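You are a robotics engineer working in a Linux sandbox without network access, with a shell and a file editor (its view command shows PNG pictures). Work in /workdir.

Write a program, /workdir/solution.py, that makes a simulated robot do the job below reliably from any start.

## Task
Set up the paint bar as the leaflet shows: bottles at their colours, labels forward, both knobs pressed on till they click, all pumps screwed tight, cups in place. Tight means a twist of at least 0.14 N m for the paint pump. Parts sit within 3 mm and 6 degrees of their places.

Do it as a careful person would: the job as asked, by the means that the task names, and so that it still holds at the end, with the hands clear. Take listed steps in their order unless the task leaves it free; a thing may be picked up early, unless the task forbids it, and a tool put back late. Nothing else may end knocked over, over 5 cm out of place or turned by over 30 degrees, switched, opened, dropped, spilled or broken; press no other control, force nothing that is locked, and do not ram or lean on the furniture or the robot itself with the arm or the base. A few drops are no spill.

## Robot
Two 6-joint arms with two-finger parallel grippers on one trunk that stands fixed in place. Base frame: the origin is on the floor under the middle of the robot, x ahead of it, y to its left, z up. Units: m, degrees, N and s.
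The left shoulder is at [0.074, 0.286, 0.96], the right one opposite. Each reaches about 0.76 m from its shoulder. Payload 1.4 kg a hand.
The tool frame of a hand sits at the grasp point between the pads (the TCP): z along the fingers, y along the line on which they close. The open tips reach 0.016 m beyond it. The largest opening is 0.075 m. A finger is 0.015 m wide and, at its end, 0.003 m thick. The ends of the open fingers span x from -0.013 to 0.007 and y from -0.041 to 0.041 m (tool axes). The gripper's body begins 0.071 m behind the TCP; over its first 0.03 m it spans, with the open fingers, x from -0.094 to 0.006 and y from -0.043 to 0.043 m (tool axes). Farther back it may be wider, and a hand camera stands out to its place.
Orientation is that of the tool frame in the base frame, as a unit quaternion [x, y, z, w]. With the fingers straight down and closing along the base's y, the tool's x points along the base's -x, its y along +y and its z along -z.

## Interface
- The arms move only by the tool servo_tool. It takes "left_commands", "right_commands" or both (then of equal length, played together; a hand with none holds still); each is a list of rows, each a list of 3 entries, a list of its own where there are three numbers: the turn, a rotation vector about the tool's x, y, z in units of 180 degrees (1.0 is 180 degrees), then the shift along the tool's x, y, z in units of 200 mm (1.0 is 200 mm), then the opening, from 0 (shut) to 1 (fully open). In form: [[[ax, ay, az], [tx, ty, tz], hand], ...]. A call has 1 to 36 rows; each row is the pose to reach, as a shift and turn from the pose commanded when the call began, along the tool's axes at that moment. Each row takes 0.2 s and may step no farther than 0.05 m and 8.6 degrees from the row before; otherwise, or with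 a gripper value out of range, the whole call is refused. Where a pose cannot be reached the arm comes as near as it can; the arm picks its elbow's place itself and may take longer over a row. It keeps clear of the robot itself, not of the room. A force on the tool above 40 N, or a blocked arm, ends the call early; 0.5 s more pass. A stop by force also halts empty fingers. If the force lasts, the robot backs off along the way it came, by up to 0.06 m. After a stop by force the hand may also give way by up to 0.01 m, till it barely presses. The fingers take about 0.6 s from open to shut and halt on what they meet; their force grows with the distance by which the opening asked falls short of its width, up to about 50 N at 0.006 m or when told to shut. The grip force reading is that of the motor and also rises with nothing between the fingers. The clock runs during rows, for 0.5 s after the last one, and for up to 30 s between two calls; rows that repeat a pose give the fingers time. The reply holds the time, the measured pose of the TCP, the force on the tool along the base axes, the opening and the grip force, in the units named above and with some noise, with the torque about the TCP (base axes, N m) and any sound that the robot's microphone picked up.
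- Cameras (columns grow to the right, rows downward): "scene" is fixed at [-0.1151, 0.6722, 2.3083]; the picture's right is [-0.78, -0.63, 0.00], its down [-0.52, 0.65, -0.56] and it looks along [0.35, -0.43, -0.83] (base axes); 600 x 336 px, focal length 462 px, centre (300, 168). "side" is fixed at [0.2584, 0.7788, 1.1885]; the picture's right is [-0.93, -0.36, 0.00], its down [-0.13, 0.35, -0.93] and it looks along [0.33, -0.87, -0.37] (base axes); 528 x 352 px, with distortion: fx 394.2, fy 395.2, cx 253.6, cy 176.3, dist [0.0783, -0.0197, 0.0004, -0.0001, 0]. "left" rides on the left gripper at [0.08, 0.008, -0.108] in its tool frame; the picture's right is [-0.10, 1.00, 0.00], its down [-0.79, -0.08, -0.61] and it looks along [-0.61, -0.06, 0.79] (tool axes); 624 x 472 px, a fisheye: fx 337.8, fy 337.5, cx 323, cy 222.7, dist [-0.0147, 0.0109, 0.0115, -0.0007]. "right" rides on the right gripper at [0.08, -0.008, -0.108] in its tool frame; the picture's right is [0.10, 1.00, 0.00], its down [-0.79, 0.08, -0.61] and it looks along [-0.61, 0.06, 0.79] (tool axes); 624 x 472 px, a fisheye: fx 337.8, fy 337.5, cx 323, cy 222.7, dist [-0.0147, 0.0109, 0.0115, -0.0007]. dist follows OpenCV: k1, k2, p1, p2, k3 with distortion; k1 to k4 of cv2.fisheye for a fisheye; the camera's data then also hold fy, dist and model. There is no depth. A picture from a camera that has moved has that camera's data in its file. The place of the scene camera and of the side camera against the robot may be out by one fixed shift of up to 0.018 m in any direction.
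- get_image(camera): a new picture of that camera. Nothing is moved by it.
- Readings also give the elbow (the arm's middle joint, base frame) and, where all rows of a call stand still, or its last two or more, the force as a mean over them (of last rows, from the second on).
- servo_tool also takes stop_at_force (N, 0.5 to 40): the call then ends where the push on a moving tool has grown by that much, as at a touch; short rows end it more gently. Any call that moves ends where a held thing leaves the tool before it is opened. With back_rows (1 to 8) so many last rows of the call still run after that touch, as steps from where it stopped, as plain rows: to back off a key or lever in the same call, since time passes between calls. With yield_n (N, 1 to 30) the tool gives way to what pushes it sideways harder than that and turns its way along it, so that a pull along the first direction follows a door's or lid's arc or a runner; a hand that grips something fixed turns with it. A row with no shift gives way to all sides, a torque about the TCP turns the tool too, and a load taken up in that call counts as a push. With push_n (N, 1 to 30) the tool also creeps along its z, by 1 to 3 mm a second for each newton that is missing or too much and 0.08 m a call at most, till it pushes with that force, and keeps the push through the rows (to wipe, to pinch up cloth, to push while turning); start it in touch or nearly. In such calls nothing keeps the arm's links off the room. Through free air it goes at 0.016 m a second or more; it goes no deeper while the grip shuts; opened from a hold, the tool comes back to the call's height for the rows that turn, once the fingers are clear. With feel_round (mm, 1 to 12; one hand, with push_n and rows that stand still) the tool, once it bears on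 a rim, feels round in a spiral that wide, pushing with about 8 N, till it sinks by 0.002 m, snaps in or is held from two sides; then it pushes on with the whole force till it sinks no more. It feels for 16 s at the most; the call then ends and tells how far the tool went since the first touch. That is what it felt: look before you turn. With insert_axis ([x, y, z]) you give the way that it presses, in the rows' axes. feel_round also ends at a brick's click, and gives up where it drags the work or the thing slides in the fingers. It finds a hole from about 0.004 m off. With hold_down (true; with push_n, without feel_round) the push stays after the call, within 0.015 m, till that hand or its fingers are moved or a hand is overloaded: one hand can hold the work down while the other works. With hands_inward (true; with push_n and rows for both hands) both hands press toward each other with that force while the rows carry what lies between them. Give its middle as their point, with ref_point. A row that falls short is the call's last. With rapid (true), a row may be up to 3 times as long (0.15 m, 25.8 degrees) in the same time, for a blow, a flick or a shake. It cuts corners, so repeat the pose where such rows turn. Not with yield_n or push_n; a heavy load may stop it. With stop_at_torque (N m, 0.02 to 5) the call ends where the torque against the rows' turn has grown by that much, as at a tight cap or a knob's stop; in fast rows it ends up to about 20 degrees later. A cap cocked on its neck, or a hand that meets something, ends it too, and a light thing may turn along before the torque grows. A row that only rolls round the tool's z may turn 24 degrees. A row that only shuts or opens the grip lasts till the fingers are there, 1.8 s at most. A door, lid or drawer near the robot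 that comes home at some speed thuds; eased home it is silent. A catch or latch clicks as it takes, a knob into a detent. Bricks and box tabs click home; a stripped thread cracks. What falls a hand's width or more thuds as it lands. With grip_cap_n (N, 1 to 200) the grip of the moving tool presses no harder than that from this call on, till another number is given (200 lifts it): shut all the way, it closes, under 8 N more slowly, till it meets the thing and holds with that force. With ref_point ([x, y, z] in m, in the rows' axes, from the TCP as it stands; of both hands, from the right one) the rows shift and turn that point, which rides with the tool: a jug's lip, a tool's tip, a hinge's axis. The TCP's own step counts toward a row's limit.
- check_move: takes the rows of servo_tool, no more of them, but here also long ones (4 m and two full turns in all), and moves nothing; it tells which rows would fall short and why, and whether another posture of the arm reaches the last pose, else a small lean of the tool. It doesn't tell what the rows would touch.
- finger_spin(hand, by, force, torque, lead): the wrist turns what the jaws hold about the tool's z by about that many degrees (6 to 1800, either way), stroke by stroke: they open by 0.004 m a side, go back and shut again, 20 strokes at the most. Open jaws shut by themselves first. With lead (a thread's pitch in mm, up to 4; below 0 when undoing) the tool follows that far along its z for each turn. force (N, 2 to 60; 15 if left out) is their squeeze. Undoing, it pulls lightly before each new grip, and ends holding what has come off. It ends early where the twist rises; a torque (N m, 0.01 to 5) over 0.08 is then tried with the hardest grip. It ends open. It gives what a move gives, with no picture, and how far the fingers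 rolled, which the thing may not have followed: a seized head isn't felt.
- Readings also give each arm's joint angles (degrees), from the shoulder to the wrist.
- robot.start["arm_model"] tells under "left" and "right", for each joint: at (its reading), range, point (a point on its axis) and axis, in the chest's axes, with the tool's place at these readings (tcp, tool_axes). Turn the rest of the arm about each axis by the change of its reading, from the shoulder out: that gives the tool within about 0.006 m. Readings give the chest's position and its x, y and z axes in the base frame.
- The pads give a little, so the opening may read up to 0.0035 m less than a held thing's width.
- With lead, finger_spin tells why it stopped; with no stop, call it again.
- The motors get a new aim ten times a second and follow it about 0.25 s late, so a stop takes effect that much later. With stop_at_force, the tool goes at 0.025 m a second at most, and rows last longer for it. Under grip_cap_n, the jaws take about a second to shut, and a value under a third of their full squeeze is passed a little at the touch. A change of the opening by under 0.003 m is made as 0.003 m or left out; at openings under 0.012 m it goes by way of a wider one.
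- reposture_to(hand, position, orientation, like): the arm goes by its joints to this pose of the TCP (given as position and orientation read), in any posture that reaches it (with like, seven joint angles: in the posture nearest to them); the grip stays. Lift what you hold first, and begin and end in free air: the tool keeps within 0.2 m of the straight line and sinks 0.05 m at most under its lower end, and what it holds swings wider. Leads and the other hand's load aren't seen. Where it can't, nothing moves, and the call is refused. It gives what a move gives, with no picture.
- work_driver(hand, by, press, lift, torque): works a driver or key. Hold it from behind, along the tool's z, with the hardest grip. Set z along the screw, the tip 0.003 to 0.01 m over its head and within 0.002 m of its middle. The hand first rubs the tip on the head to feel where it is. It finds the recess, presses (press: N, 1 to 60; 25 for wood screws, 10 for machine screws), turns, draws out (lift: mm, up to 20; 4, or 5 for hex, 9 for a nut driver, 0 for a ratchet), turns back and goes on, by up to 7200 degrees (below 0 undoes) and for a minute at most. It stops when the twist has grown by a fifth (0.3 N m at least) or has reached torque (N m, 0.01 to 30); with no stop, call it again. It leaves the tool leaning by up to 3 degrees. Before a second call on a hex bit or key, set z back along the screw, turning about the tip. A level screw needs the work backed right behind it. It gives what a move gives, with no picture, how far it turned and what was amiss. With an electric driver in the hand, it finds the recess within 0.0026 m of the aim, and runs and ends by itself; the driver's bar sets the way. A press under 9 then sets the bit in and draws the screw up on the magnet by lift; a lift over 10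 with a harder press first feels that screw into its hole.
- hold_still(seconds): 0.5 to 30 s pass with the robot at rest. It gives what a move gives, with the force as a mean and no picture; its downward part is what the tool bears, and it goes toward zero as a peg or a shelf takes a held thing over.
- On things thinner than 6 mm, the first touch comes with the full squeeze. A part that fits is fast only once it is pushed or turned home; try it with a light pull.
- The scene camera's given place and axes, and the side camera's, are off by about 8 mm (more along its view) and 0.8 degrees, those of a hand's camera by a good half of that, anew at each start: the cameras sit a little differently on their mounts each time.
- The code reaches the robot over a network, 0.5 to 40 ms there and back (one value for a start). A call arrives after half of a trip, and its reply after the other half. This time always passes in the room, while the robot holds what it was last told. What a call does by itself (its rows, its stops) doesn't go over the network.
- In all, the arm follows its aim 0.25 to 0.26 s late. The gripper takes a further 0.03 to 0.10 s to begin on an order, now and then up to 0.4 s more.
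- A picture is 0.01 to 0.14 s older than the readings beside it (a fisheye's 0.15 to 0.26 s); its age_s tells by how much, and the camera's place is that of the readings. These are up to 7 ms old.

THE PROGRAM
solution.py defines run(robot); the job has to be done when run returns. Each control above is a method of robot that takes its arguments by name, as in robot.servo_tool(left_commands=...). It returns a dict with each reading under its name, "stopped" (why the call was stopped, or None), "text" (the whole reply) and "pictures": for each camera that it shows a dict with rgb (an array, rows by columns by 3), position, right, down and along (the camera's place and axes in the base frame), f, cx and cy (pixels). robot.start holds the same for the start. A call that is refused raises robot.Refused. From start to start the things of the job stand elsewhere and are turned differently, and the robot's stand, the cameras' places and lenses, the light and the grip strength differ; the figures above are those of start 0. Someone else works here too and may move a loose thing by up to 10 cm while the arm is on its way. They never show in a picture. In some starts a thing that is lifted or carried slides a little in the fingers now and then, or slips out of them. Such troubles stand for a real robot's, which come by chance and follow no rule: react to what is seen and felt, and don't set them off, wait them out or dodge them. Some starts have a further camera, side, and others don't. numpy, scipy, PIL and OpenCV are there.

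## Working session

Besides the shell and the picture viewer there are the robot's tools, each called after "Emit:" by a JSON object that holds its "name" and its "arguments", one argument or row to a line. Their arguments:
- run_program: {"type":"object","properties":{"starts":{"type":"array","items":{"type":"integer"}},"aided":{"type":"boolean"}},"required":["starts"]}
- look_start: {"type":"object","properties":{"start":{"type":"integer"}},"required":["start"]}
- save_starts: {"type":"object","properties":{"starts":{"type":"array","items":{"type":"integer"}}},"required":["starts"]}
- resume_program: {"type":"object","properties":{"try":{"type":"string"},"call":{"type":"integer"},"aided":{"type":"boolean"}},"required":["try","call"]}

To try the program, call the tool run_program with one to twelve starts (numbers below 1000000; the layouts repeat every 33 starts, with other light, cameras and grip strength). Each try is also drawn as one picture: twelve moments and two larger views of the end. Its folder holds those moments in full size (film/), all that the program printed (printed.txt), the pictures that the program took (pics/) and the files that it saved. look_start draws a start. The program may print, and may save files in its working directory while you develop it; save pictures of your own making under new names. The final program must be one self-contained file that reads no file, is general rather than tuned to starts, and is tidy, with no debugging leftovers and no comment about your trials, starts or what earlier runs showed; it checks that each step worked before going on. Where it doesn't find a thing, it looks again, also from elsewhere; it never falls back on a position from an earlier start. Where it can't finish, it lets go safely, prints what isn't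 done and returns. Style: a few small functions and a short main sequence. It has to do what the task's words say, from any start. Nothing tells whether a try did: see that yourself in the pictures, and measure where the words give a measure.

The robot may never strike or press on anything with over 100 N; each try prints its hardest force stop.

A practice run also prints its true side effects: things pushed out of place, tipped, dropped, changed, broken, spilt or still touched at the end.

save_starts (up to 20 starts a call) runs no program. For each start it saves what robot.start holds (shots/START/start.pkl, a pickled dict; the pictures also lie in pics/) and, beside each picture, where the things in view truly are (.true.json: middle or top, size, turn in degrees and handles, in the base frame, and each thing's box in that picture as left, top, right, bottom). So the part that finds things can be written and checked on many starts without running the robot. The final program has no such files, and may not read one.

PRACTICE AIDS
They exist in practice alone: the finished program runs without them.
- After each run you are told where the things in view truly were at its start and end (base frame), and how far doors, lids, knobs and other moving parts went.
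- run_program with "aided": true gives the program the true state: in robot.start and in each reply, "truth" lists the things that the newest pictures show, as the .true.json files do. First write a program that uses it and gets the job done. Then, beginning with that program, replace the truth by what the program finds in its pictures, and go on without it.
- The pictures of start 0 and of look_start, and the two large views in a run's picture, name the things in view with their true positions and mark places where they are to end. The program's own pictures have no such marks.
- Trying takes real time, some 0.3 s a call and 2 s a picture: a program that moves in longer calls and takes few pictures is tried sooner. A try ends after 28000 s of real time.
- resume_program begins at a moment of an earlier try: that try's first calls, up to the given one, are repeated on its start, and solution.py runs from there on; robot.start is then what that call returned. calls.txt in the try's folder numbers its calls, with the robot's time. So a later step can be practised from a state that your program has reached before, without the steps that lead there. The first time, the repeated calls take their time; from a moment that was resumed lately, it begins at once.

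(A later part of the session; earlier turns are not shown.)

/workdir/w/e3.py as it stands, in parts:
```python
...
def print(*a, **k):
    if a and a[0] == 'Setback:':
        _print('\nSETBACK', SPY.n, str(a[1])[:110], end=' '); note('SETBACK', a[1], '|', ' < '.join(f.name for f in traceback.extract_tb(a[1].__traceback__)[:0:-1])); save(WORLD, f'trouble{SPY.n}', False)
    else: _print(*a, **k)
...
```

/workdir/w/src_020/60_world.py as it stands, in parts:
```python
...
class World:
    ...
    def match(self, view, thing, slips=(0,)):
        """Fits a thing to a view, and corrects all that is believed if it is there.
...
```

Emit:
{"name": "run_program", "arguments": {
  "starts": [11,12,13,14,15,16,17,18,19,20],
  "aided": true
}}

```text
start 11: the program ran to its end; ended at 2052 s after 1437 calls; force stops 0; side effects: none; picture: runs/020_start11/film.png
truly, at the start (base frame, m): paint bar base middle [0.48, 0.024, 0.816], turned -92.0 degrees; white paint bottle middle [0.582, 0.366, 0.814], turned -102.0 degrees; portion cup middle [0.4, 0.404, 0.762], turned -130.0 degrees; yellow paint bottle middle [0.485, 0.325, 0.814], turned -94.0 degrees; portion cup middle [0.41, 0.333, 0.762], turned -90.0 degrees; red paint bottle middle [0.657, 0.421, 0.808], turned -103.0 degrees; portion cup middle [0.34, 0.413, 0.762], turned -90.0 degrees; blue paint bottle middle [0.485, 0.413, 0.814], turned -96.0 degrees; portion cup middle [0.34, 0.333, 0.762], turned -90.0 degrees; neck plate middle [0.47, -0.201, 0.758], turned -4.0 degrees; cup rail middle [0.46, 0.237, 0.754], turned 0.0 degrees; paint pump middle [0.34, -0.392, 0.761], turned 105.0 degrees; paint pump middle [0.422, -0.332, 0.761], turned -105.0 degrees; paint pump middle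 [0.5, -0.365, 0.823], turned -4.0 degrees; paint pump middle [0.572, -0.37, 0.823], turned -4.0 degrees; post knob middle [0.318, -0.236, 0.755], turned 81.0 degrees
truly, at the end (base frame, m): paint bar base middle [0.409, 0.018, 0.816], turned -90.0 degrees; white paint bottle middle [0.44, 0.118, 0.816], turned -91.0 degrees; portion cup middle [0.383, -0.081, 0.778], turned 144.0 degrees; yellow paint bottle middle [0.44, 0.052, 0.816], turned -91.0 degrees; portion cup middle [0.382, -0.014, 0.778], turned -173.0 degrees; red paint bottle middle [0.441, -0.014, 0.816], turned -91.0 degrees; portion cup middle [0.383, 0.052, 0.778], turned 0.0 degrees; blue paint bottle middle [0.441, -0.08, 0.816], turned -91.0 degrees; portion cup middle [0.381, 0.117, 0.778], turned 64.0 degrees; neck plate middle [0.44, 0.018, 0.861], turned 90.0 degrees; cup rail middle [0.382, 0.018, 0.766], turned 90.0 degrees; paint pump middle [0.436, -0.078, 0.842], turned -121.0 degrees; paint pump middle [0.441, -0.009, 0.842], turned 175.0 degrees; paint pump middle [0.445, 0.117, 0.842], turned 84.0 degrees; paint pump middle [0.445, 0.051, 0.842], turned 80.0 degrees; post knob middle [0.44, 0.162, 0.881], turned 172.0 degrees
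su50 wh114 ye156 re195 bl244 pl290 kn360 kn458 pu633 pu792 pu997 pu1181 ra1221 cu1262 
SETBACK 1268 the cup is not where it was cu1360 cu1396 cu1433 en1437 
undone [] cpu 122

start 12: the program ran to its end; ended at 2298 s after 1700 calls; force stops 0; side effects: none; picture: runs/020_start12/film.png
truly, at the start (base frame, m): paint bar base middle [0.542, -0.033, 0.816], turned -94.0 degrees; white paint bottle middle [0.584, 0.256, 0.814], turned 71.0 degrees; portion cup middle [0.432, 0.358, 0.762], turned -89.0 degrees; yellow paint bottle middle [0.509, 0.272, 0.814], turned -93.0 degrees; portion cup middle [0.434, 0.278, 0.762], turned -89.0 degrees; red paint bottle middle [0.701, 0.309, 0.808], turned -12.0 degrees; portion cup middle [0.362, 0.357, 0.762], turned -89.0 degrees; blue paint bottle middle [0.507, 0.36, 0.814], turned -95.0 degrees; portion cup middle [0.364, 0.277, 0.762], turned -89.0 degrees; neck plate middle [0.511, -0.248, 0.758], turned 0.0 degrees; cup rail middle [0.486, 0.184, 0.754], turned 1.0 degrees; paint pump middle [0.409, -0.454, 0.761], turned 120.0 degrees; paint pump middle [0.542, -0.366, 0.761], turned -74.0 degrees; paint pump middle [0.596, -0.451, 0.761], turned -172.0 degrees; paint pump middle [0.706, -0.346, 0.755], turned -176.0 degrees; post knob middle [0.405, -0.317, 0.761], turned -90.0 degrees
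truly, at the end (base frame, m): paint bar base middle [0.4, -0.03, 0.816], turned -90.0 degrees; white paint bottle middle [0.431, 0.069, 0.816], turned -91.0 degrees; portion cup middle [0.372, -0.129, 0.778], turned -60.0 degrees; yellow paint bottle middle [0.431, 0.003, 0.816], turned -92.0 degrees; portion cup middle [0.372, -0.062, 0.778], turned -147.0 degrees; red paint bottle middle [0.431, -0.063, 0.816], turned -92.0 degrees; portion cup middle [0.372, 0.004, 0.778], turned 1.0 degrees; blue paint bottle middle [0.43, -0.129, 0.816], turned -92.0 degrees; portion cup middle [0.373, 0.069, 0.778], turned -143.0 degrees; neck plate middle [0.431, -0.03, 0.861], turned 90.0 degrees; cup rail middle [0.372, -0.03, 0.766], turned 90.0 degrees; paint pump middle [0.432, 0.008, 0.842], turned 167.0 degrees; paint pump middle [0.43, 0.074, 0.842], turned -166.0 degrees; paint pump middle [0.433, -0.125, 0.842], turned 152.0 degrees; paint pump middle [0.433, -0.059, 0.842], turned 157.0 degrees; post knob middle [0.431, 0.113, 0.881], turned 26.0 degrees
su51 wh142 ye188 re228 bl283 pl321 kn430 
SETBACK 573 there is no way to seat the knob kn695 pu874 pu1102 pu1287 pu1486 ra1525 cu1563 cu1609 cu1654 cu1697 en1700 
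undone [] cpu 157

start 13: the program ran to its end; ended at 2338 s after 1636 calls; force stops 0; side effects: none; picture: runs/020_start13/film.png
truly, at the start (base frame, m): paint bar base middle [0.491, 0.194, 0.816], turned 155.0 degrees; white paint bottle middle [0.625, 0.475, 0.814], turned -85.0 degrees; portion cup middle [0.458, 0.589, 0.762], turned 152.0 degrees; yellow paint bottle middle [0.524, 0.468, 0.814], turned -179.0 degrees; portion cup middle [0.46, 0.483, 0.762], turned -90.0 degrees; red paint bottle middle [0.717, 0.513, 0.808], turned -136.0 degrees; portion cup middle [0.39, 0.563, 0.762], turned -90.0 degrees; blue paint bottle middle [0.535, 0.563, 0.814], turned -96.0 degrees; portion cup middle [0.372, 0.465, 0.762], turned 33.0 degrees; neck plate middle [0.511, -0.048, 0.758], turned 0.0 degrees; cup rail middle [0.51, 0.387, 0.754], turned 0.0 degrees; paint pump middle [0.418, -0.235, 0.761], turned -168.0 degrees; paint pump middle [0.479, -0.21, 0.823], turned 0.0 degrees; paint pump middle [0.533, -0.254, 0.761], turned 123.0 degrees; paint pump middle [0.662, -0.176, 0.761], turned -78.0 degrees; post knob middle [0.397, -0.147, 0.755], turned -88.0 degrees
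truly, at the end (base frame, m): paint bar base middle [0.4, 0.165, 0.816], turned -87.0 degrees; white paint bottle middle [0.426, 0.265, 0.816], turned -87.0 degrees; portion cup middle [0.368, 0.262, 0.778], turned 132.0 degrees; yellow paint bottle middle [0.429, 0.199, 0.816], turned -87.0 degrees; portion cup middle [0.374, 0.131, 0.778], turned -51.0 degrees; red paint bottle middle [0.433, 0.133, 0.816], turned -89.0 degrees; portion cup middle [0.378, 0.064, 0.778], turned -8.0 degrees; blue paint bottle middle [0.435, 0.067, 0.816], turned -87.0 degrees; portion cup middle [0.371, 0.196, 0.778], turned 78.0 degrees; neck plate middle [0.431, 0.166, 0.861], turned -87.0 degrees; cup rail middle [0.373, 0.163, 0.766], turned -87.0 degrees; paint pump middle [0.429, 0.205, 0.842], turned -172.0 degrees; paint pump middle [0.432, 0.266, 0.842], turned 99.0 degrees; paint pump middle [0.433, 0.139, 0.842], turned 175.0 degrees; paint pump middle [0.439, 0.071, 0.842], turned 136.0 degrees; post knob middle [0.425, 0.309, 0.881], turned -104.0 degrees
missing [('cup', 1)] su50 wh112 ye164 re214 bl265 pl304 
SETBACK 432 the knob does not sit in its seat kn574 kn654 pu799 pu963 pu1143 pu1363 
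SETBACK 1370 the rail is not where it was ra1461 cu1512 cu1548 cu1596 cu1633 en1636 
undone [] cpu 136

start 14: the program ran to its end; ended at 1948 s after 1392 calls; force stops 0; side effects: none; picture: runs/020_start14/film.png
truly, at the start (base frame, m): paint bar base middle [0.455, -0.044, 0.816], turned 40.0 degrees; white paint bottle middle [0.561, 0.268, 0.814], turned -86.0 degrees; portion cup middle [0.398, 0.36, 0.762], turned -91.0 degrees; yellow paint bottle middle [0.471, 0.27, 0.814], turned -95.0 degrees; portion cup middle [0.396, 0.28, 0.762], turned -91.0 degrees; red paint bottle middle [0.667, 0.358, 0.808], turned -96.0 degrees; portion cup middle [0.327, 0.388, 0.762], turned 73.0 degrees; blue paint bottle middle [0.473, 0.358, 0.814], turned -97.0 degrees; portion cup middle [0.313, 0.253, 0.762], turned 37.0 degrees; neck plate middle [0.472, -0.253, 0.758], turned -1.0 degrees; cup rail middle [0.444, 0.183, 0.754], turned -1.0 degrees; paint pump middle [0.329, -0.369, 0.758], turned -161.0 degrees; paint pump middle [0.385, -0.488, 0.749], turned -94.0 degrees; paint pump middle [0.512, -0.436, 0.761], turned -86.0 degrees; paint pump middle [0.617, -0.379, 0.767], turned 42.0 degrees; post knob middle [0.371, -0.306, 0.755], turned -125.0 degrees
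truly, at the end (base frame, m): paint bar base middle [0.401, -0.034, 0.816], turned -91.0 degrees; white paint bottle middle [0.433, 0.065, 0.816], turned -92.0 degrees; portion cup middle [0.371, -0.131, 0.778], turned -58.0 degrees; yellow paint bottle middle [0.432, -0.001, 0.816], turned -92.0 degrees; portion cup middle [0.373, -0.065, 0.778], turned -164.0 degrees; red paint bottle middle [0.432, -0.067, 0.816], turned -92.0 degrees; portion cup middle [0.372, 0.0, 0.778], turned 170.0 degrees; blue paint bottle middle [0.431, -0.133, 0.816], turned -92.0 degrees; portion cup middle [0.373, 0.066, 0.778], turned -141.0 degrees; neck plate middle [0.432, -0.035, 0.861], turned 89.0 degrees; cup rail middle [0.373, -0.033, 0.766], turned 89.0 degrees; paint pump middle [0.435, 0.069, 0.842], turned 152.0 degrees; paint pump middle [0.436, 0.002, 0.842], turned 134.0 degrees; paint pump middle [0.434, -0.063, 0.842], turned 151.0 degrees; paint pump middle [0.433, -0.128, 0.842], turned 159.0 degrees; post knob middle [0.43, -0.177, 0.881], turned -168.0 degrees
su50 wh114 ye151 re204 bl253 pl300 kn395 kn488 pu633 pu811 pu994 pu1193 ra1233 cu1273 cu1319 cu1353 cu1389 en1392 
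undone [] cpu 122

start 15: the program ran to its end; ended at 2945 s after 2092 calls; force stops 0; side effects: none; picture: runs/020_start15/film.png
truly, at the start (base frame, m): paint bar base middle [0.51, -0.08, 0.816], turned -90.0 degrees; white paint bottle middle [0.575, 0.225, 0.814], turned -85.0 degrees; portion cup middle [0.41, 0.313, 0.762], turned -90.0 degrees; yellow paint bottle middle [0.473, 0.205, 0.814], turned 67.0 degrees; portion cup middle [0.41, 0.233, 0.762], turned -90.0 degrees; red paint bottle middle [0.575, 0.313, 0.814], turned -87.0 degrees; portion cup middle [0.34, 0.313, 0.762], turned -90.0 degrees; blue paint bottle middle [0.485, 0.313, 0.814], turned -96.0 degrees; portion cup middle [0.344, 0.2, 0.762], turned -175.0 degrees; neck plate middle [0.443, -0.296, 0.758], turned 2.0 degrees; cup rail middle [0.46, 0.137, 0.754], turned 0.0 degrees; paint pump middle [0.313, -0.406, 0.761], turned 52.0 degrees; paint pump middle [0.417, -0.459, 0.823], turned 2.0 degrees; paint pump middle [0.501, -0.467, 0.761], turned 68.0 degrees; paint pump middle [0.636, -0.418, 0.758], turned 11.0 degrees; post knob middle [0.39, -0.376, 0.755], turned 136.0 degrees
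truly, at the end (base frame, m): paint bar base middle [0.394, -0.082, 0.816], turned -87.0 degrees; white paint bottle middle [0.421, 0.019, 0.816], turned -89.0 degrees; portion cup middle [0.368, -0.115, 0.778], turned -62.0 degrees; yellow paint bottle middle [0.424, -0.047, 0.816], turned -89.0 degrees; portion cup middle [0.372, -0.182, 0.778], turned -145.0 degrees; red paint bottle middle [0.427, -0.113, 0.816], turned -89.0 degrees; portion cup middle [0.365, -0.05, 0.778], turned 26.0 degrees; blue paint bottle middle [0.43, -0.179, 0.816], turned -89.0 degrees; portion cup middle [0.363, 0.016, 0.778], turned -54.0 degrees; neck plate middle [0.425, -0.08, 0.861], turned 93.0 degrees; cup rail middle [0.367, -0.083, 0.766], turned 93.0 degrees; paint pump middle [0.426, -0.042, 0.842], turned 161.0 degrees; paint pump middle [0.426, 0.018, 0.842], turned 88.0 degrees; paint pump middle [0.43, -0.109, 0.842], turned 146.0 degrees; paint pump middle [0.427, -0.184, 0.842], turned -29.0 degrees; post knob middle [0.432, -0.223, 0.881], turned -75.0 degrees
su50 
SETBACK 85 the left arm was stopped in row 4 (left hand): the held thing left the tool; the commanded pose is now the mea wh189 ye237 re278 bl324 pl368 
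SETBACK 510 the knob does not sit in its seat 
SETBACK 654 the knob does not sit in its seat kn794 kn896 pu1070 pu1254 
SETBACK 1273 the right arm has met something pu1514 
SETBACK 1712 the right arm was stopped in row 9 (right hand): the held thing left the tool; the commanded pose is now the m 
SETBACK 1780 the right arm was stopped in row 10 (right hand): the held thing left the tool; the commanded pose is now the  pu1858 ra1914 cu1961 cu2004 cu2049 cu2088 en2092 
undone [] cpu 152

start 16: the program ran to its end; ended at 1220 s after 775 calls; force stops 0; side effects: pb pump0 is still touched; pb knob0 is still touched; picture: runs/020_start16/film.png
truly, at the start (base frame, m): paint bar base middle [0.436, -0.119, 0.816], turned 170.0 degrees; white paint bottle middle [0.582, 0.192, 0.814], turned -84.0 degrees; portion cup middle [0.416, 0.278, 0.762], turned -89.0 degrees; yellow paint bottle middle [0.492, 0.191, 0.814], turned -93.0 degrees; portion cup middle [0.408, 0.171, 0.762], turned 39.0 degrees; red paint bottle middle [0.581, 0.28, 0.814], turned -86.0 degrees; portion cup middle [0.34, 0.292, 0.762], turned 24.0 degrees; blue paint bottle middle [0.491, 0.279, 0.814], turned -95.0 degrees; portion cup middle [0.303, 0.195, 0.76], turned 141.0 degrees; neck plate middle [0.468, -0.306, 0.758], turned -7.0 degrees; cup rail middle [0.469, 0.102, 0.754], turned 1.0 degrees; paint pump middle [0.345, -0.455, 0.823], turned -7.0 degrees; paint pump middle [0.409, -0.488, 0.758], turned -50.0 degrees; paint pump middle [0.495, -0.433, 0.761], turned -32.0 degrees; paint pump middle [0.641, -0.428, 0.758], turned 15.0 degrees; post knob middle [0.328, -0.368, 0.755], turned 98.0 degrees
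truly, at the end (base frame, m): paint bar base middle [0.416, -0.102, 0.819], turned -90.0 degrees; white paint bottle middle [0.446, -0.005, 0.818], turned -89.0 degrees; portion cup middle [0.416, 0.278, 0.762], turned -89.0 degrees; yellow paint bottle middle [0.448, -0.069, 0.817], turned -90.0 degrees; portion cup middle [0.408, 0.171, 0.762], turned 39.0 degrees; red paint bottle middle [0.448, -0.135, 0.817], turned -90.0 degrees; portion cup middle [0.34, 0.292, 0.762], turned 24.0 degrees; blue paint bottle middle [0.448, -0.202, 0.817], turned -90.0 degrees; portion cup middle [0.303, 0.195, 0.76], turned 141.0 degrees; neck plate middle [0.449, -0.103, 0.863], turned 90.0 degrees; cup rail middle [0.469, 0.102, 0.754], turned 1.0 degrees; paint pump middle [0.452, -0.005, 0.844], turned 103.0 degrees; paint pump middle [0.408, -0.488, 0.758], turned -50.0 degrees; paint pump middle [0.495, -0.433, 0.761], turned -32.0 degrees; paint pump middle [0.642, -0.429, 0.757], turned 15.0 degrees; post knob middle [0.45, 0.041, 0.882], turned -179.0 degrees
su54 wh112 ye149 re186 bl237 pl309 kn509 kn580 
SETBACK 775 the left arm was stopped in row 4 (left hand): the held thing left the tool; the commanded pose is now the mea 
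SETBACK 775 the left arm finds no free way 
SETBACK 775 the left arm finds no free way 
SETBACK 775 the left arm finds no free way 
SETBACK 775 the left arm finds no free way 
SETBACK 775 the left arm finds no free way 
SETBACK 775 the left arm finds no free way 
SETBACK 775 the left arm finds no free way 
SETBACK 775 the left arm finds no free way 
SETBACK 775 the left arm finds no free way 
SETBACK 775 the left arm finds no free way 
SETBACK 775 the left arm finds no free way 
SETBACK 775 the left arm finds no free way 
SETBACK 775 the left arm finds no free way 
SETBACK 775 the left arm finds no free way 
SETBACK 775 the left arm finds no free way 
SETBACK 775 the left arm finds no free way 
SETBACK 775 the left arm finds no free way en775 
undone ['pump', 'pump', 'pump', 'pump', 'rail', 'cup', 'cup', 'cup', 'cup'] cpu 81

start 17: the program ran to its end; ended at 2043 s after 1427 calls; force stops 0; side effects: none; picture: runs/020_start17/film.png
truly, at the start (base frame, m): paint bar base middle [0.528, -0.029, 0.816], turned -97.0 degrees; white paint bottle middle [0.625, 0.275, 0.814], turned -85.0 degrees; portion cup middle [0.46, 0.363, 0.762], turned -90.0 degrees; yellow paint bottle middle [0.535, 0.275, 0.814], turned -94.0 degrees; portion cup middle [0.46, 0.283, 0.762], turned -90.0 degrees; red paint bottle middle [0.713, 0.315, 0.808], turned -65.0 degrees; portion cup middle [0.396, 0.34, 0.762], turned -151.0 degrees; blue paint bottle middle [0.526, 0.388, 0.814], turned 12.0 degrees; portion cup middle [0.39, 0.283, 0.762], turned -90.0 degrees; neck plate middle [0.511, -0.248, 0.758], turned 0.0 degrees; cup rail middle [0.51, 0.187, 0.754], turned 0.0 degrees; paint pump middle [0.379, -0.385, 0.758], turned -151.0 degrees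; paint pump middle [0.479, -0.41, 0.823], turned 0.0 degrees; paint pump middle [0.551, -0.41, 0.823], turned 0.0 degrees; paint pump middle [0.678, -0.428, 0.759], turned 83.0 degrees; post knob middle [0.405, -0.317, 0.761], turned -90.0 degrees
truly, at the end (base frame, m): paint bar base middle [0.407, -0.031, 0.816], turned -90.0 degrees; white paint bottle middle [0.437, 0.068, 0.816], turned -92.0 degrees; portion cup middle [0.379, -0.129, 0.778], turned -57.0 degrees; yellow paint bottle middle [0.438, 0.002, 0.816], turned -91.0 degrees; portion cup middle [0.379, -0.063, 0.778], turned -24.0 degrees; red paint bottle middle [0.438, -0.064, 0.816], turned -92.0 degrees; portion cup middle [0.379, 0.003, 0.778], turned -71.0 degrees; blue paint bottle middle [0.438, -0.13, 0.816], turned -91.0 degrees; portion cup middle [0.379, 0.069, 0.778], turned 6.0 degrees; neck plate middle [0.438, -0.032, 0.861], turned 90.0 degrees; cup rail middle [0.379, -0.03, 0.766], turned 90.0 degrees; paint pump middle [0.442, -0.061, 0.842], turned 126.0 degrees; paint pump middle [0.442, 0.066, 0.842], turned 68.0 degrees; paint pump middle [0.443, 0.002, 0.842], turned 88.0 degrees; paint pump middle [0.44, -0.125, 0.842], turned 163.0 degrees; post knob middle [0.437, 0.112, 0.881], turned 17.0 degrees
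missing [('pump', 1)] su79 wh142 ye182 re235 bl286 pl329 kn393 kn456 pu619 pu804 pu975 
SETBACK 975 no pump is to be seen pu1221 ra1266 cu1306 cu1345 cu1383 cu1423 en1427 
undone [] cpu 117

start 18: the program ran to its end; ended at 1640 s after 1282 calls; force stops 0; side effects: none; picture: runs/020_start18/film.png
truly, at the start (base frame, m): paint bar base middle [0.444, -0.053, 0.816], turned -160.0 degrees; white paint bottle middle [0.576, 0.295, 0.814], turned 176.0 degrees; portion cup middle [0.42, 0.35, 0.762], turned 80.0 degrees; yellow paint bottle middle [0.485, 0.275, 0.814], turned -94.0 degrees; portion cup middle [0.41, 0.283, 0.762], turned -90.0 degrees; red paint bottle middle [0.575, 0.363, 0.814], turned -87.0 degrees; portion cup middle [0.34, 0.363, 0.762], turned -90.0 degrees; blue paint bottle middle [0.485, 0.363, 0.814], turned -96.0 degrees; portion cup middle [0.312, 0.262, 0.762], turned 22.0 degrees; neck plate middle [0.459, -0.247, 0.758], turned 3.0 degrees; cup rail middle [0.46, 0.187, 0.754], turned 0.0 degrees; paint pump middle [0.32, -0.389, 0.751], turned -77.0 degrees; paint pump middle [0.434, -0.411, 0.823], turned 3.0 degrees; paint pump middle [0.52, -0.443, 0.761], turned -152.0 degrees; paint pump middle [0.577, -0.33, 0.762], turned -142.0 degrees; post knob middle [0.311, -0.332, 0.755], turned -19.0 degrees
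truly, at the end (base frame, m): paint bar base middle [0.38, -0.047, 0.816], turned -91.0 degrees; white paint bottle middle [0.413, 0.051, 0.816], turned -92.0 degrees; portion cup middle [0.42, 0.35, 0.762], turned 80.0 degrees; yellow paint bottle middle [0.412, -0.014, 0.816], turned -91.0 degrees; portion cup middle [0.41, 0.283, 0.762], turned -90.0 degrees; red paint bottle middle [0.41, -0.081, 0.816], turned -91.0 degrees; portion cup middle [0.34, 0.363, 0.762], turned -90.0 degrees; blue paint bottle middle [0.408, -0.147, 0.816], turned -91.0 degrees; portion cup middle [0.312, 0.262, 0.762], turned 22.0 degrees; neck plate middle [0.411, -0.047, 0.861], turned 89.0 degrees; cup rail middle [0.46, 0.187, 0.754], turned 0.0 degrees; paint pump middle [0.32, -0.389, 0.751], turned -77.0 degrees; paint pump middle [0.418, 0.05, 0.842], turned 81.0 degrees; paint pump middle [0.478, -0.369, 0.761], turned 170.0 degrees; paint pump middle [0.577, -0.33, 0.762], turned -142.0 degrees; post knob middle [0.408, -0.191, 0.881], turned -113.0 degrees
su50 
SETBACK 117 the white is the wrong way round wh207 ye249 re295 bl344 pl383 kn448 
SETBACK 467 the right arm was stopped in row 6 (right hand): the held thing left the tool; the commanded pose is now the m kn596 pu772 
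SETBACK 898 the pump is not to be seen over its seat 
SETBACK 926 the base is not to be seen 
SETBACK 956 the base is not to be seen 
SETBACK 985 the base is not to be seen 
SETBACK 1014 the base is not to be seen 
SETBACK 1044 the base is not to be seen 
SETBACK 1073 the base is not to be seen 
SETBACK 1102 the base is not to be seen 
SETBACK 1130 the base is not to be seen 
SETBACK 1130 there is no room for the pump 
SETBACK 1158 the base is not to be seen 
SETBACK 1185 the base is not to be seen 
SETBACK 1213 the base is not to be seen 
SETBACK 1241 the base is not to be seen en1282 
undone ['pump', 'pump', 'pump', 'rail', 'cup', 'cup', 'cup', 'cup'] cpu 121

start 19: the program ran to its end; ended at 2157 s after 1537 calls; force stops 0; side effects: none; picture: runs/020_start19/film.png
truly, at the start (base frame, m): paint bar base middle [0.502, -0.093, 0.816], turned 18.0 degrees; white paint bottle middle [0.625, 0.225, 0.814], turned -85.0 degrees; portion cup middle [0.448, 0.296, 0.762], turned 176.0 degrees; yellow paint bottle middle [0.535, 0.225, 0.814], turned -94.0 degrees; portion cup middle [0.46, 0.233, 0.762], turned -90.0 degrees; red paint bottle middle [0.625, 0.313, 0.814], turned -87.0 degrees; portion cup middle [0.39, 0.313, 0.762], turned -90.0 degrees; blue paint bottle middle [0.535, 0.313, 0.814], turned -96.0 degrees; portion cup middle [0.367, 0.228, 0.762], turned -169.0 degrees; neck plate middle [0.502, -0.32, 0.758], turned -2.0 degrees; cup rail middle [0.477, 0.117, 0.754], turned 21.0 degrees; paint pump middle [0.354, -0.551, 0.755], turned -104.0 degrees; paint pump middle [0.458, -0.419, 0.761], turned 70.0 degrees; paint pump middle [0.544, -0.443, 0.761], turned 2.0 degrees; paint pump middle [0.653, -0.445, 0.77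], turned -92.0 degrees; post knob middle [0.394, -0.385, 0.761], turned -92.0 degrees
truly, at the end (base frame, m): paint bar base middle [0.396, -0.094, 0.816], turned -90.0 degrees; white paint bottle middle [0.427, 0.005, 0.816], turned -91.0 degrees; portion cup middle [0.368, -0.126, 0.778], turned -139.0 degrees; yellow paint bottle middle [0.427, -0.061, 0.816], turned -91.0 degrees; portion cup middle [0.369, -0.192, 0.778], turned -154.0 degrees; red paint bottle middle [0.428, -0.127, 0.816], turned -91.0 degrees; portion cup middle [0.369, -0.06, 0.778], turned 0.0 degrees; blue paint bottle middle [0.428, -0.193, 0.816], turned -91.0 degrees; portion cup middle [0.368, 0.007, 0.778], turned -42.0 degrees; neck plate middle [0.428, -0.094, 0.861], turned 90.0 degrees; cup rail middle [0.369, -0.093, 0.766], turned -90.0 degrees; paint pump middle [0.428, 0.0, 0.842], turned 16.0 degrees; paint pump middle [0.428, -0.055, 0.842], turned 175.0 degrees; paint pump middle [0.43, -0.122, 0.842], turned 154.0 degrees; paint pump middle [0.428, -0.187, 0.842], turned -180.0 degrees; post knob middle [0.427, 0.049, 0.881], turned 8.0 degrees
su50 
SETBACK 119 the white is not to be seen over its seat wh223 ye262 re315 bl365 pl402 kn458 kn549 pu753 pu930 pu1115 pu1332 ra1373 cu1411 cu1455 cu1495 cu1534 en1537 
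undone [] cpu 156

start 20: the program ran to its end; ended at 2294 s after 1637 calls; force stops 0; side effects: none; picture: runs/020_start20/film.png
truly, at the start (base frame, m): paint bar base middle [0.54, -0.034, 0.816], turned -93.0 degrees; white paint bottle middle [0.64, 0.267, 0.814], turned 0.0 degrees; portion cup middle [0.46, 0.363, 0.762], turned -90.0 degrees; yellow paint bottle middle [0.535, 0.275, 0.814], turned -94.0 degrees; portion cup middle [0.46, 0.283, 0.762], turned -90.0 degrees; red paint bottle middle [0.625, 0.363, 0.814], turned -87.0 degrees; portion cup middle [0.39, 0.363, 0.762], turned -90.0 degrees; blue paint bottle middle [0.518, 0.351, 0.814], turned 0.0 degrees; portion cup middle [0.39, 0.283, 0.762], turned -90.0 degrees; neck plate middle [0.511, -0.248, 0.758], turned 0.0 degrees; cup rail middle [0.51, 0.187, 0.754], turned 0.0 degrees; paint pump middle [0.407, -0.41, 0.823], turned 0.0 degrees; paint pump middle [0.479, -0.41, 0.823], turned 0.0 degrees; paint pump middle [0.532, -0.447, 0.761], turned 145.0 degrees; paint pump middle [0.7, -0.389, 0.756], turned 14.0 degrees; post knob middle [0.357, -0.356, 0.755], turned -56.0 degrees
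truly, at the end (base frame, m): paint bar base middle [0.396, -0.035, 0.816], turned -89.0 degrees; white paint bottle middle [0.426, 0.065, 0.816], turned -91.0 degrees; portion cup middle [0.369, -0.135, 0.778], turned -44.0 degrees; yellow paint bottle middle [0.427, -0.001, 0.816], turned -91.0 degrees; portion cup middle [0.369, -0.069, 0.778], turned -121.0 degrees; red paint bottle middle [0.427, -0.068, 0.816], turned -91.0 degrees; portion cup middle [0.367, -0.003, 0.778], turned -53.0 degrees; blue paint bottle middle [0.428, -0.133, 0.816], turned -90.0 degrees; portion cup middle [0.368, 0.063, 0.778], turned -21.0 degrees; neck plate middle [0.428, -0.035, 0.861], turned 91.0 degrees; cup rail middle [0.368, -0.036, 0.766], turned 91.0 degrees; paint pump middle [0.432, -0.001, 0.842], turned 95.0 degrees; paint pump middle [0.431, 0.063, 0.842], turned 71.0 degrees; paint pump middle [0.43, -0.063, 0.842], turned 155.0 degrees; paint pump middle [0.43, -0.128, 0.842], turned 162.0 degrees; post knob middle [0.428, -0.178, 0.881], turned -97.0 degrees
su50 
SETBACK 55 the base is not where it was wh172 ye216 re253 bl301 pl344 kn411 kn519 pu703 pu903 pu1086 
SETBACK 1112 the fingers missed the pump 
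SETBACK 1185 the fingers missed the pump pu1432 ra1471 cu1509 cu1549 cu1590 cu1633 en1637 
undone [] cpu 125
```

```bash
cd /workdir/w; cat lg.sh; cat sv.py | head -30; W=230 ./lg.sh 020 16 745 776 | head -60
```

```text
#!/bin/bash
# lg.sh run start from to
awk -v a=$3 -v b=$4 '{if ($1+0>0) n=$1+0; if (n>=a && n<=b) print}' /workdir/runs/$(printf %03d $((10#$1)))_start$2/log.txt | grep -v "rows=1  p" | grep -v " pic " | sed "s/servo_ //; s/left joints allow.*//; s/right joints allow.*//; s/ M=\[[^]]*\]/${M:+&}/; s/stop_at_force/saf/; s/  */ /g" | cut -c1-${W:-190}
# sv.py run start calls... : overlay of belief on looks ; call:name crops round a thing
from vis import *
def getview(run,st,n):
    v=View.__new__(View); v.rgb,v.free,v.dist,v.focal,v.middle,v.table,v.camera,things,state,scr,v.tool,v.width=pickle.load(open(f'/workdir/runs/{int(run):03d}_start{st}/v_{n}.pkl','rb'))
    v.screens=[(Balls(*b),np.eye(4)) for b in scr]; v.things=things; v.before=pickle.loads(state); return v
def show(v,name=None,scale=1.5,half=80):
    S=[(KINDS[n].shape,T) for n,T in v.things if 'tray' not in n and n!='leaflet']
    if name: scale=450/(2*half)
    im=draw(v,[(s,T,(0,255,0)) for s,T in S],scale,S+v.screens)
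    if name:
        c=min((apply(T,KINDS[n].shape.centre) for n,T in v.things if n==name),key=lambda p:norm(v.pixels(p)-(312,200))+300*norm(p-v.camera[:3,3])); c=(v.pixels(c)*scale).astype(int); h=225
        im=cv2.copyMakeBorder(im,h,h,h,h,0); c=np.clip(c,0,[im.shape[1]-2*h,im.shape[0]-2*h]); im=im[c[1]:c[1]+2*h,c[0]:c[0]+2*h]
    return im
if __name__=='__main__':
    ims=[]; run,st=sys.argv[1:3]; labels=[]
    for a in sys.argv[3:]:
        if '/' in a: run,st=a.split('/'); continue
        n,*r=a.split(':'); ims.append(show(getview(run,st,n),r[0] if r else None,1.1,int(r[1]) if len(r)>1 else 80)); labels.append(f'{st}.{n}')
    sheet(ims,3 if ims[0].shape[1]==450 else 2,'/workdir/w/a.png',labels)
745 t=1173.7 l rows=10 p=[441.8 -16.3 904.6] F=[0.3, -1.3, 2.2] w=31.6 err=[-0.5 -2.1 -0.4] 0.7 P[-0. -0. -2.]
# turned 30 twist [0.05] [ 0.3 -1.3 2.2] None
746 t=1176.2 l rows=10 p=[441.7 -12.4 902.8] F=[-0.3, -0.1, 1.8] w=31.6 err=[-3. -1.1 -1.8] 1.0 P[-0. -0. -2.]
# turned 60 twist [0.07] [-0.3 -0.1 1.8] None
747 t=1178.8 l rows=10 p=[444.9 -9.4 900.2] F=[-0.9, 1.6, 2.2] w=31.6 err=[-3.2 0.3 -2. ] 1.3 P[-0. -0. -2.]
# turned 90 twist [0.04] [-0.9 1.6 2.2] None
748 t=1181.3 l rows=10 p=[447.9 -9.2 896.4] F=[-1.0, 1.4, 1.5] w=31.6 err=[-3.4 0.6 -1.9] 1.0 P[-0. -0. -2.]
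# turned 120 twist [0.01] [-1. 1.4 1.5] None
749 t=1182.3 l rows=2 p=[448.2 -9.4 896.9] F=[-1.1, -0.1, 0.5] w=31.6 err=[ 0.3 -0.2 0.5] 0.3 P[0. 0. 0.]
750 t=1183.2 l rows=1 {'grip_cap_n': 200} p=[447.8 -9. 896.6] F=[-1.2, 0.7, 0.0] w=44.6 
751 t=1184.8 l rows=5 p=[456.5 12.7 933. ] F=[-1.2, 0.2, -1.2] w=44.6 err=[0.3 0.9 3.1] 0.3 
752 t=1186.1 l rows=3 p=[440.8 24.9 971.9] F=[-0.2, 0.9, -0.2] w=44.6 err=[ 0.2 0.3 -1.1] 0.4 
753 t=1191.9 l rows=26 p=[408.5 -22.8 965.7] F=[-0.4, 0.8, 0.1] w=44.6 err=[ 0.8 -3.1 -6.3] 0.5 
754 t=1193.0 l rows=3 p=[424.1 -33.8 936.6] F=[-0.9, 0.6, -0.7] w=44.6 err=[ 1.8 -0.6 4.7] 1.2 
# look 756 l bas 0.47/29!(1) pum 0.54/72(1) red 0.51/49(1) yel 0.54/52(1) whi 0.61/22(0) pla 0.54/78(1) kno 0.49/24!(6) cup 0.36/13!(0)
757 t=1195.1 l rows=3 p=[432.4 -26.3 911.3] F=[0.7, -1.2, -0.3] w=44.6 err=[-0.1 -0.3 -4.3] 0.5 
758 t=1196.3 l rows=3 p=[432.3 -25.1 916.2] F=[0.4, 0.6, -0.3] w=44.6 err=[-0.2 0.9 0.5] 0.6 
# look 760 l bas 0.36/31!(0) pum 0.48/72(1) red 0.59/50(1) yel 0.51/55(0) whi 0.59/23(0) pla 0.57/72(1) kno 0.53/19!(7) cup 0.28/11!(0)
761 t=1198.4 l rows=3 p=[444.2 -21.4 907.3] F=[0.0, -0.2, 0.0] w=44.6 err=[ 2. -1.7 7.7] 0.7 
762 t=1199.6 l rows=3 p=[440.9 -18.1 889.8] F=[-0.8, 1.7, -0.2] w=44.6 err=[-1.3 1.7 -9.7] 0.6 
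763 t=1200.7 l rows=3 p=[441.3 -18.6 897.3] F=[0.1, 0.8, -0.7] w=44.6 err=[-0.8 1.2 -2.2] 0.7 
764 t=1201.7 l rows=2 p=[442.8 -21.5 901. ] F=[0.8, -0.3, 0.8] w=44.6 err=[ 0.9 -1.4 1.5] 0.4 
765 t=1202.7 l rows=2 p=[441.5 -21.7 898.7] F=[1.0, -1.5, 0.2] w=44.6 err=[ 0.4 -0.6 -0.8] 0.1 
766 t=1204.3 l rows=1 {'grip_cap_n': 18} p=[440.6 -20.3 897.4] F=[-0.3, 0.9, -0.4] w=32.2 
# stroke left 15 w 32.2 16.0 pump true [-104. 35. 104.] yaw -123 tilt 2 z [0.771, 0.916] | mine [-103.2 35.5 102.6] yaw 140.1 tilt 2.5
767 t=1206.8 l rows=10 p=[441.6 -17.3 899.9] F=[1.2, -0.7, 2.4] w=32.2 err=[ 1.2 -0.9 -0.5] 0.9 P[-0. -0. -2.]
# turned 30 twist [0.13] [ 1.2 -0.7 2.4] None
768 t=1209.4 l rows=10 p=[444.4 -15. 901.2] F=[1.2, -2.6, 1.5] w=32.2 err=[ 0.8 -3.1 -0.1] 2.1 P[-0. -0. -2.]
# turned 60 twist [0.19, 0.2, 0.2] [ 1. -1.7 0.4] None
771 t=1213.9 l rows=10 p=[440.8 -7.1 899.6] F=[-1.8, 1.5, 3.0] w=31.8 err=[-6.1 2.9 -0.6] 2.8 P[-0. -0. -2.]
# turned 90 twist [0.22, 0.17, 0.22] [-1.9 0.8 2.9] None
774 t=1218.0 l rows=9 p=[446.1 5.8 893. ] F=[-0.3, 3.4, 3.9] w=18.6 err=[-3.8 15.5 -4.8] 3.8 P[-0. -0. -2.]
# turned 115 twist [-0.03] [-0.3 3.4 3.9] None
775 t=1219.8 l rows=9 p=[447.9 9.2 893. ] F=[-0.1, -0.2, 2.1] w=10.6 stopped in row 4 (left hand): the held thing left the tool; the comman err=[-4.4 19.7 -1.5] 18.4 P[-0. -0. -2.]
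# SETBACK the left arm was stopped in row 4 (left hand): the held thing left the tool; the commanded pose is now the measured one | take_stop < play < follow < _f < turn_once < screw_on < install
# [trouble775] call 775 t=1220 cpu=61
# SETBACK the left arm finds no free way | travel < park < survey < survey < take_stock
# [trouble775] call 775 t=1220 cpu=62
# SETBACK the left arm finds no free way | travel < park < survey < survey < take_stock
# [trouble775] call 775 t=1220 cpu=63
# SETBACK the left arm finds no free way | travel < park < survey < survey < take_stock
# [trouble775] call 775 t=1220 cpu=65
# SETBACK the left arm finds no free way | travel < park < survey < survey < take_stock
# [trouble775] call 775 t=1220 cpu=66
# SETBACK the left arm finds no free way | travel < park < survey < survey < take_stock
# [trouble775] call 775 t=1220 cpu=67
# SETBACK the left arm finds no free way | travel < park < survey < survey < take_stock
# [trouble775] call 775 t=1220 cpu=68
# SETBACK the left arm finds no free way | travel < park < survey < survey < take_stock
# [trouble775] call 775 t=1220 cpu=69
# SETBACK the left arm finds no free way | travel < park < survey < survey < take_stock
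# [trouble775] call 775 t=1220 cpu=70
# SETBACK the left arm finds no free way | travel < park < free_hands
# [trouble775] call 775 t=1220 cpu=72
# SETBACK the left arm finds no free way | travel < park < survey < survey < take_stock
# [trouble775] call 775 t=1220 cpu=73
# SETBACK the left arm finds no free way | travel < park < survey < survey < take_stock
# [trouble775] call 775 t=1220 cpu=74
# SETBACK the left arm finds no free way | travel < park < survey < survey < take_stock
# [trouble775] call 775 t=1220 cpu=75
```

```bash
cd /workdir/w; cat > tw.py <<'EOF'
import re,glob,sys,numpy as np
free=[]
for f in sorted(g for r in sys.argv[1:] for g in glob.glob(f'/workdir/runs/{r}_start*/log.txt')):
    seq=[]; tot=0
    for l in open(f):
        if m:=re.match(r'#  stroke (\w+) (\d+) w ([\d.]+) ([\d.]+)',l): seq.append('|'+m[1][0]+m[4][:2]+('' if float(m[3])>30 else 'H')); last=0
        if m:=re.match(r'#  turned (\d+) twist (\[.*?\])',l):
            t=np.mean(eval(m[2])); tot+=int(m[1])-last; last=int(m[1]); seq.append(int(round(100*t)))
        if 'SETBACK' in l and seq: seq.append('S')
        if l.startswith('#  done pump'):
            nums=[s for s in seq if isinstance(s,int)]; free+=nums[:18]
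            print(f.split('/')[3][1:].replace('start',''),tot,'max free',max(nums[:18]),*seq[-8:]); seq=[]; tot=0
print(np.percentile(free,[1,10,50,90,99,100]))
EOF
python tw.py 018 020
```

```text
18_1 810 max free 7 4 4 3 16 23 20 25 32
18_1 735 max free 7 3 5 7 |l15 8 4 7 31
18_1 740 max free 7 -1 3 0 5 6 5 16 31
18_1 810 max free 8 4 7 4 9 22 |r14 26 55
18_10 770 max free 6 4 3 5 5 15 18 |l16 29
18_10 780 max free 7 -1 4 4 7 |r16 22 26 46
18_10 730 max free 7 8 0 5 5 5 2 11 31
18_10 750 max free 6 1 |r16 3 4 -1 6 15 30
18_2 760 max free 7 3 3 3 8 3 |r15 24 26
18_2 750 max free 7 7 1 1 6 |r14 3 23 32
18_2 810 max free 8 1 7 23 S S |r14 19 58
18_2 800 max free 7 5 4 3 9 8 |r14 24 57
18_3 780 max free 7 |l14 5 6 5 17 23 |r15 31
18_3 760 max free 9 3 4 0 2 |r14 3 23 54
18_3 750 max free 6 3 7 4 5 |r14 3 24 53
18_3 810 max free 6 5 2 5 22 |r15 16 26 46
18_4 730 max free 6 4 3 3 5 3 8 |l14 32
18_4 750 max free 7 6 1 |l12 8 5 3 20 34
18_4 760 max free 9 4 1 4 |l14 0 15 13 30
18_4 760 max free 8 4 |r15 0 6 2 14 20 56
18_5 740 max free 8 |l13 1 5 1 5 3 |r10 32
18_5 780 max free 7 |l12 3 4 2 |r14 10 27 30
18_5 730 max free 6 2 4 6 4 6 |r15 5 30
18_6 730 max free 8 4 6 |r15 6 5 3 12 30
18_6 855 max free 7 5 20 12 19 24 S |l16 32
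18_6 750 max free 8 2 5 3 5 4 20 |r14 30
18_8 775 max free 7 5 3 1 7 |l15 9 24 25
18_8 800 max free 7 1 4 1 16 20 22 |r15 58
18_8 770 max free 6 5 2 |r14 6 2 16 24 25
18_8 805 max free 7 0 |r14 4 8 7 21 27 27
18_9 780 max free 7 0 3 |l14 3 8 11 28 28
18_9 810 max free 7 0 |l15 4 3 22 17 20 39
20_11 770 max free 9 8 2 4 2 15 |l16 27 32
20_11 770 max free 8 7 2 1 1 12 |l17 24 26
20_11 750 max free 8 |l17 4 3 3 5 19 |r16 35
20_11 730 max free 8 1 2 1 |r16 2 1 9 28
20_12 820 max free 9 |l14 0 2 16 23 13 27 29
20_12 750 max free 6 1 -2 5 7 |r15 4 23 67
20_12 780 max free 6 7 6 4 0 21 |r14 22 56
20_12 760 max free 7 2 5 1 7 12 21 |r14 36
20_13 730 max free 7 -1 6 5 2 4 7 |l17 32
20_13 750 max free 7 4 5 |l14 3 0 5 24 30
20_13 830 max free 7 1 2 18 23 9 8 |l16 67
20_13 790 max free 8 3 5 -1 18 9 21 |l15 68
20_14 755 max free 6 5 |l15 8 4 3 7 21 30
20_14 740 max free 7 3 4 3 3 3 |r14 14 42
20_14 780 max free 9 2 1 2 6 20 |r15 13 65
20_14 800 max free 6 4 6 4 20 17 |r14 27 72
20_15 770 max free 7 4 4 |r15 4 7 19 26 29
20_15 760 max free 7 2 4 6 0 13 14 |r15 32
20_15 780 max free 7 6 6 5 7 20 |r15 13 55
20_15 890 max free 10 15 S |r15 24 S |r15 25 30
20_17 730 max free 9 4 5 2 2 5 7 |l16 29
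20_17 740 max free 6 |l16 7 3 4 3 |l16 14 28
20_17 750 max free 7 4 3 1 7 9 |r16 25 25
20_17 770 max free 6 5 2 4 4 21 12 |r14 28
20_18 740 max free 7 2 3 6 0 3 16 |l14 29
20_19 790 max free 7 6 4 2 10 19 |r15 28 48
20_19 770 max free 7 5 3 6 2 |r15 10 26 60
20_19 760 max free 7 6 5 3 6 7 2 |r15 31
20_19 790 max free 9 2 4 5 16 11 23 |r16 29
20_20 730 max free 7 7 0 4 3 |l15 5 8 33
20_20 790 max free 6 |r15 2 3 17 15 22 |l14 35
20_20 730 max free 6 3 0 7 -1 4 7 |r15 34
20_20 800 max free 8 5 5 2 19 9 |r15 27 66
[-1.  1.  4.  6.  8. 10.]
```

```bash
cd /workdir/w; grep -l crack ../runs/0{18,20}_*/log.txt; W=200 ./lg.sh 020 18 868 902 | head -50; python sv.py 20 18 886 889 895 898
```

```text
868 t=1176.3 r rows=7 p=[430.5 15.7 907.8] F=[-1.9, -1.2, 6.3] w=31.7 err=[ 3.5 0. 13.1] 2.0 P[-0. -0. -0.5]
# dip [-1.5 -1.5] [-2.9 1.5 6. ]
869 t=1182.9 r rows=30 p=[430.1 18.6 908.7] F=[-1.3, 0.0, 2.9] w=31.7 
870 t=1189.4 r rows=30 p=[430. 15.2 908.6] F=[-1.1, 0.6, 2.8] w=31.7 
871 t=1192.3 r rows=12 p=[433.2 14.9 908.3] F=[-3.2, -2.0, 3.9] w=31.7 err=[0.8 2.8 9.5] 1.5 P[0. 0. 0.]
872 t=1193.9 r rows=5 p=[434.3 15.4 908. ] F=[-4.2, -2.3, 5.5] w=31.7 err=[ 0.9 -0. 13.2] 1.3 P[-0. -0. -0.5]
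# dip [-3. 3.3] [-3.3 4.5 6.2]
873 t=1195.0 r rows=3 p=[433.8 15.4 908.3] F=[-2.3, -1.4, 1.5] w=31.7 err=[-0.8 -0.2 2.5] 0.4 P[0. 0. 0.]
874 t=1195.9 r rows=2 p=[431.7 14.6 909.1] F=[1.3, 0.4, 0.8] w=31.7 err=[3. 3.9 4.4] 1.1 
875 t=1196.8 r rows=2 p=[429.9 14.6 908.8] F=[1.2, 0.4, 2.2] w=31.7 err=[1.7 3.3 4.2] 1.6 
876 t=1197.8 r rows=2 p=[429.4 15. 908.1] F=[0.8, 0.3, 3.3] w=31.7 err=[2.2 2.5 3.5] 1.4 
877 t=1199.7 r rows=7 p=[430.4 14.4 906.9] F=[-1.6, 0.0, 6.4] w=31.7 err=[ 3.2 1.7 12.3] 1.9 P[-0. -0. -0.5]
# dip [ 1.5 -1.5] [-0.8 2. 5.1]
878 t=1206.2 r rows=30 p=[424.8 14.4 899.4] F=[2.5, 1.0, 0.9] w=31.7 
879 t=1212.7 r rows=30 p=[426.1 10.3 899.7] F=[-1.0, 0.2, 2.2] w=31.7 
880 t=1214.3 r rows=5 p=[427.7 10.9 899.1] F=[0.4, -0.8, 1.7] w=31.7 err=[-4. 0.9 0.4] 0.5 P[0. 0. 0.]
881 t=1216.0 r rows=6 p=[426.2 12.4 898.5] F=[0.3, 0.7, 5.9] w=31.7 err=[-1.3 1.4 3.9] 0.5 P[-0. -0. -0.5]
# dip [ 1.4 -2.6] [ 1.6 -2.4 -3.2]
882 t=1217.5 r rows=5 p=[425.1 13.2 900.2] F=[1.6, 1.0, -1.4] w=31.7 err=[-1.2 0.8 -5.4] 0.8 P[0. 0. 0.]
883 t=1218.4 r rows=2 p=[427.3 13. 899.2] F=[-1.6, -1.1, 1.6] w=31.7 err=[-2.9 -2.5 -5.4] 0.9 
884 t=1219.3 r rows=2 p=[427.5 13.2 899.7] F=[1.2, -0.8, -1.2] w=31.7 err=[-3.9 -0.8 -4.9] 1.4 
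885 t=1220.3 r rows=2 p=[428.2 13. 900.1] F=[0.1, -0.6, -2.3] w=31.7 err=[-3.3 -0.9 -4.5] 1.3 
886 t=1222.6 r rows=9 p=[431.5 12.7 898.9] F=[-2.3, -1.1, 3.0] w=31.7 err=[-0.2 -1.1 4.3] 0.8 P[-0. -0. -0.5]
# dip [-1.5 1.5] [-0.3 1.3 -2.7]
887 t=1229.1 r rows=30 p=[430.8 15.8 899.9] F=[-0.4, -0.9, -0.1] w=31.7 
888 t=1235.5 r rows=29 p=[434.1 11.8 899.7] F=[-3.3, -1.1, 1.3] w=31.7 err=[-2.1 0.6 1. ] 0.9 P[0. 0. 0.]
889 t=1237.2 r rows=6 p=[433.9 12.2 899.2] F=[-3.1, -0.1, 5.0] w=31.7 err=[-0.1 0.3 4.5] 0.8 P[-0. -0. -0.5]
# dip [0.5 3.8] [ 0.8 4.2 -2.5]
890 t=1238.7 r rows=5 p=[434.3 11.8 901.4] F=[1.5, 1.9, -2.8] w=31.7 err=[ 0.3 -0.3 -4.3] 0.7 P[0. 0. 0.]
891 t=1241.0 r rows=8 p=[ 430.9 10.7 1018.9] F=[0.0, 0.6, -0.1] w=31.7 err=[0.2 0.2 6.8] 0.3 
892 t=1243.0 l rows=7 p=[ 358.2 130.1 1107.9] F=[0.7, 0.2, 0.7] w=74.9 err=[-3.2 2.1 0.3] 0.2 
893 t=1244.2 r rows=3 p=[ 432.8 11.6 1002. ] F=[0.2, 0.1, 0.0] w=31.7 err=[ 2.7 0.3 -4.9] 0.5 
894 t=1245.1 r rows=2 p=[ 432.3 12.2 1004.6] F=[0.0, 0.1, -0.9] w=31.7 err=[ 2.8 0.1 -2.4] 0.4 
# look 896 r pum 0.33/102!(11) blu 0.00/11!(0) kno 0.11/21!(1) kno 0.03/15!(0) pum 0.03/56!(0)
# look 898 l bas 0.34/151!(35) pum 0.22/26!(3)
# SETBACK the pump is not to be seen over its seat | line_up < lower_in < insert < install
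# [trouble898] call 898 t=1247 cpu=82
# look 900 r pum 0.37/100!(11) blu 0.00/11!(0) kno 0.11/21!(0) kno 0.02/15!(0) pum 0.08/54!(3)
901 t=1248.7 r rows=2 p=[ 430.8 14. 1005.6] F=[-0.2, -1.0, 0.1] w=31.7 err=[-1.5 1.1 0.4] 0.2 
902 t=1252.0 l rows=14 p=[ 265.9 470.2 1028.7] F=[0.7, 0.0, 0.4] w=74.9 err=[-0.9 -3.4 -1.3] 0.5 Traceback (most recent call last):
  File "/workdir/w/sv.py", line 18, in <module>
    n,*r=a.split(':'); ims.append(show(getview(run,st,n),r[0] if r else None,1.1,int(r[1]) if len(r)>1 else 80)); labels.append(f'{st}.{n}')
                                       ~~~~~~~^^^^^^^^^^
  File "/workdir/w/sv.py", line 4, in getview
    v=View.__new__(View); v.rgb,v.free,v.dist,v.focal,v.middle,v.table,v.camera,things,state,scr,v.tool,v.width=pickle.load(open(f'/workdir/runs/{int(run):03d}_start{st}/v_{n}.pkl','rb'))
                                                                                                                            ~~~~^^^^^^^^^^^^^^^^^^^^^^^^^^^^^^^^^^^^^^^^^^^^^^^^^^^^^^^^^^
FileNotFoundError: [Errno 2] No such file or directory: '/workdir/runs/020_start18/v_886.pkl'
```

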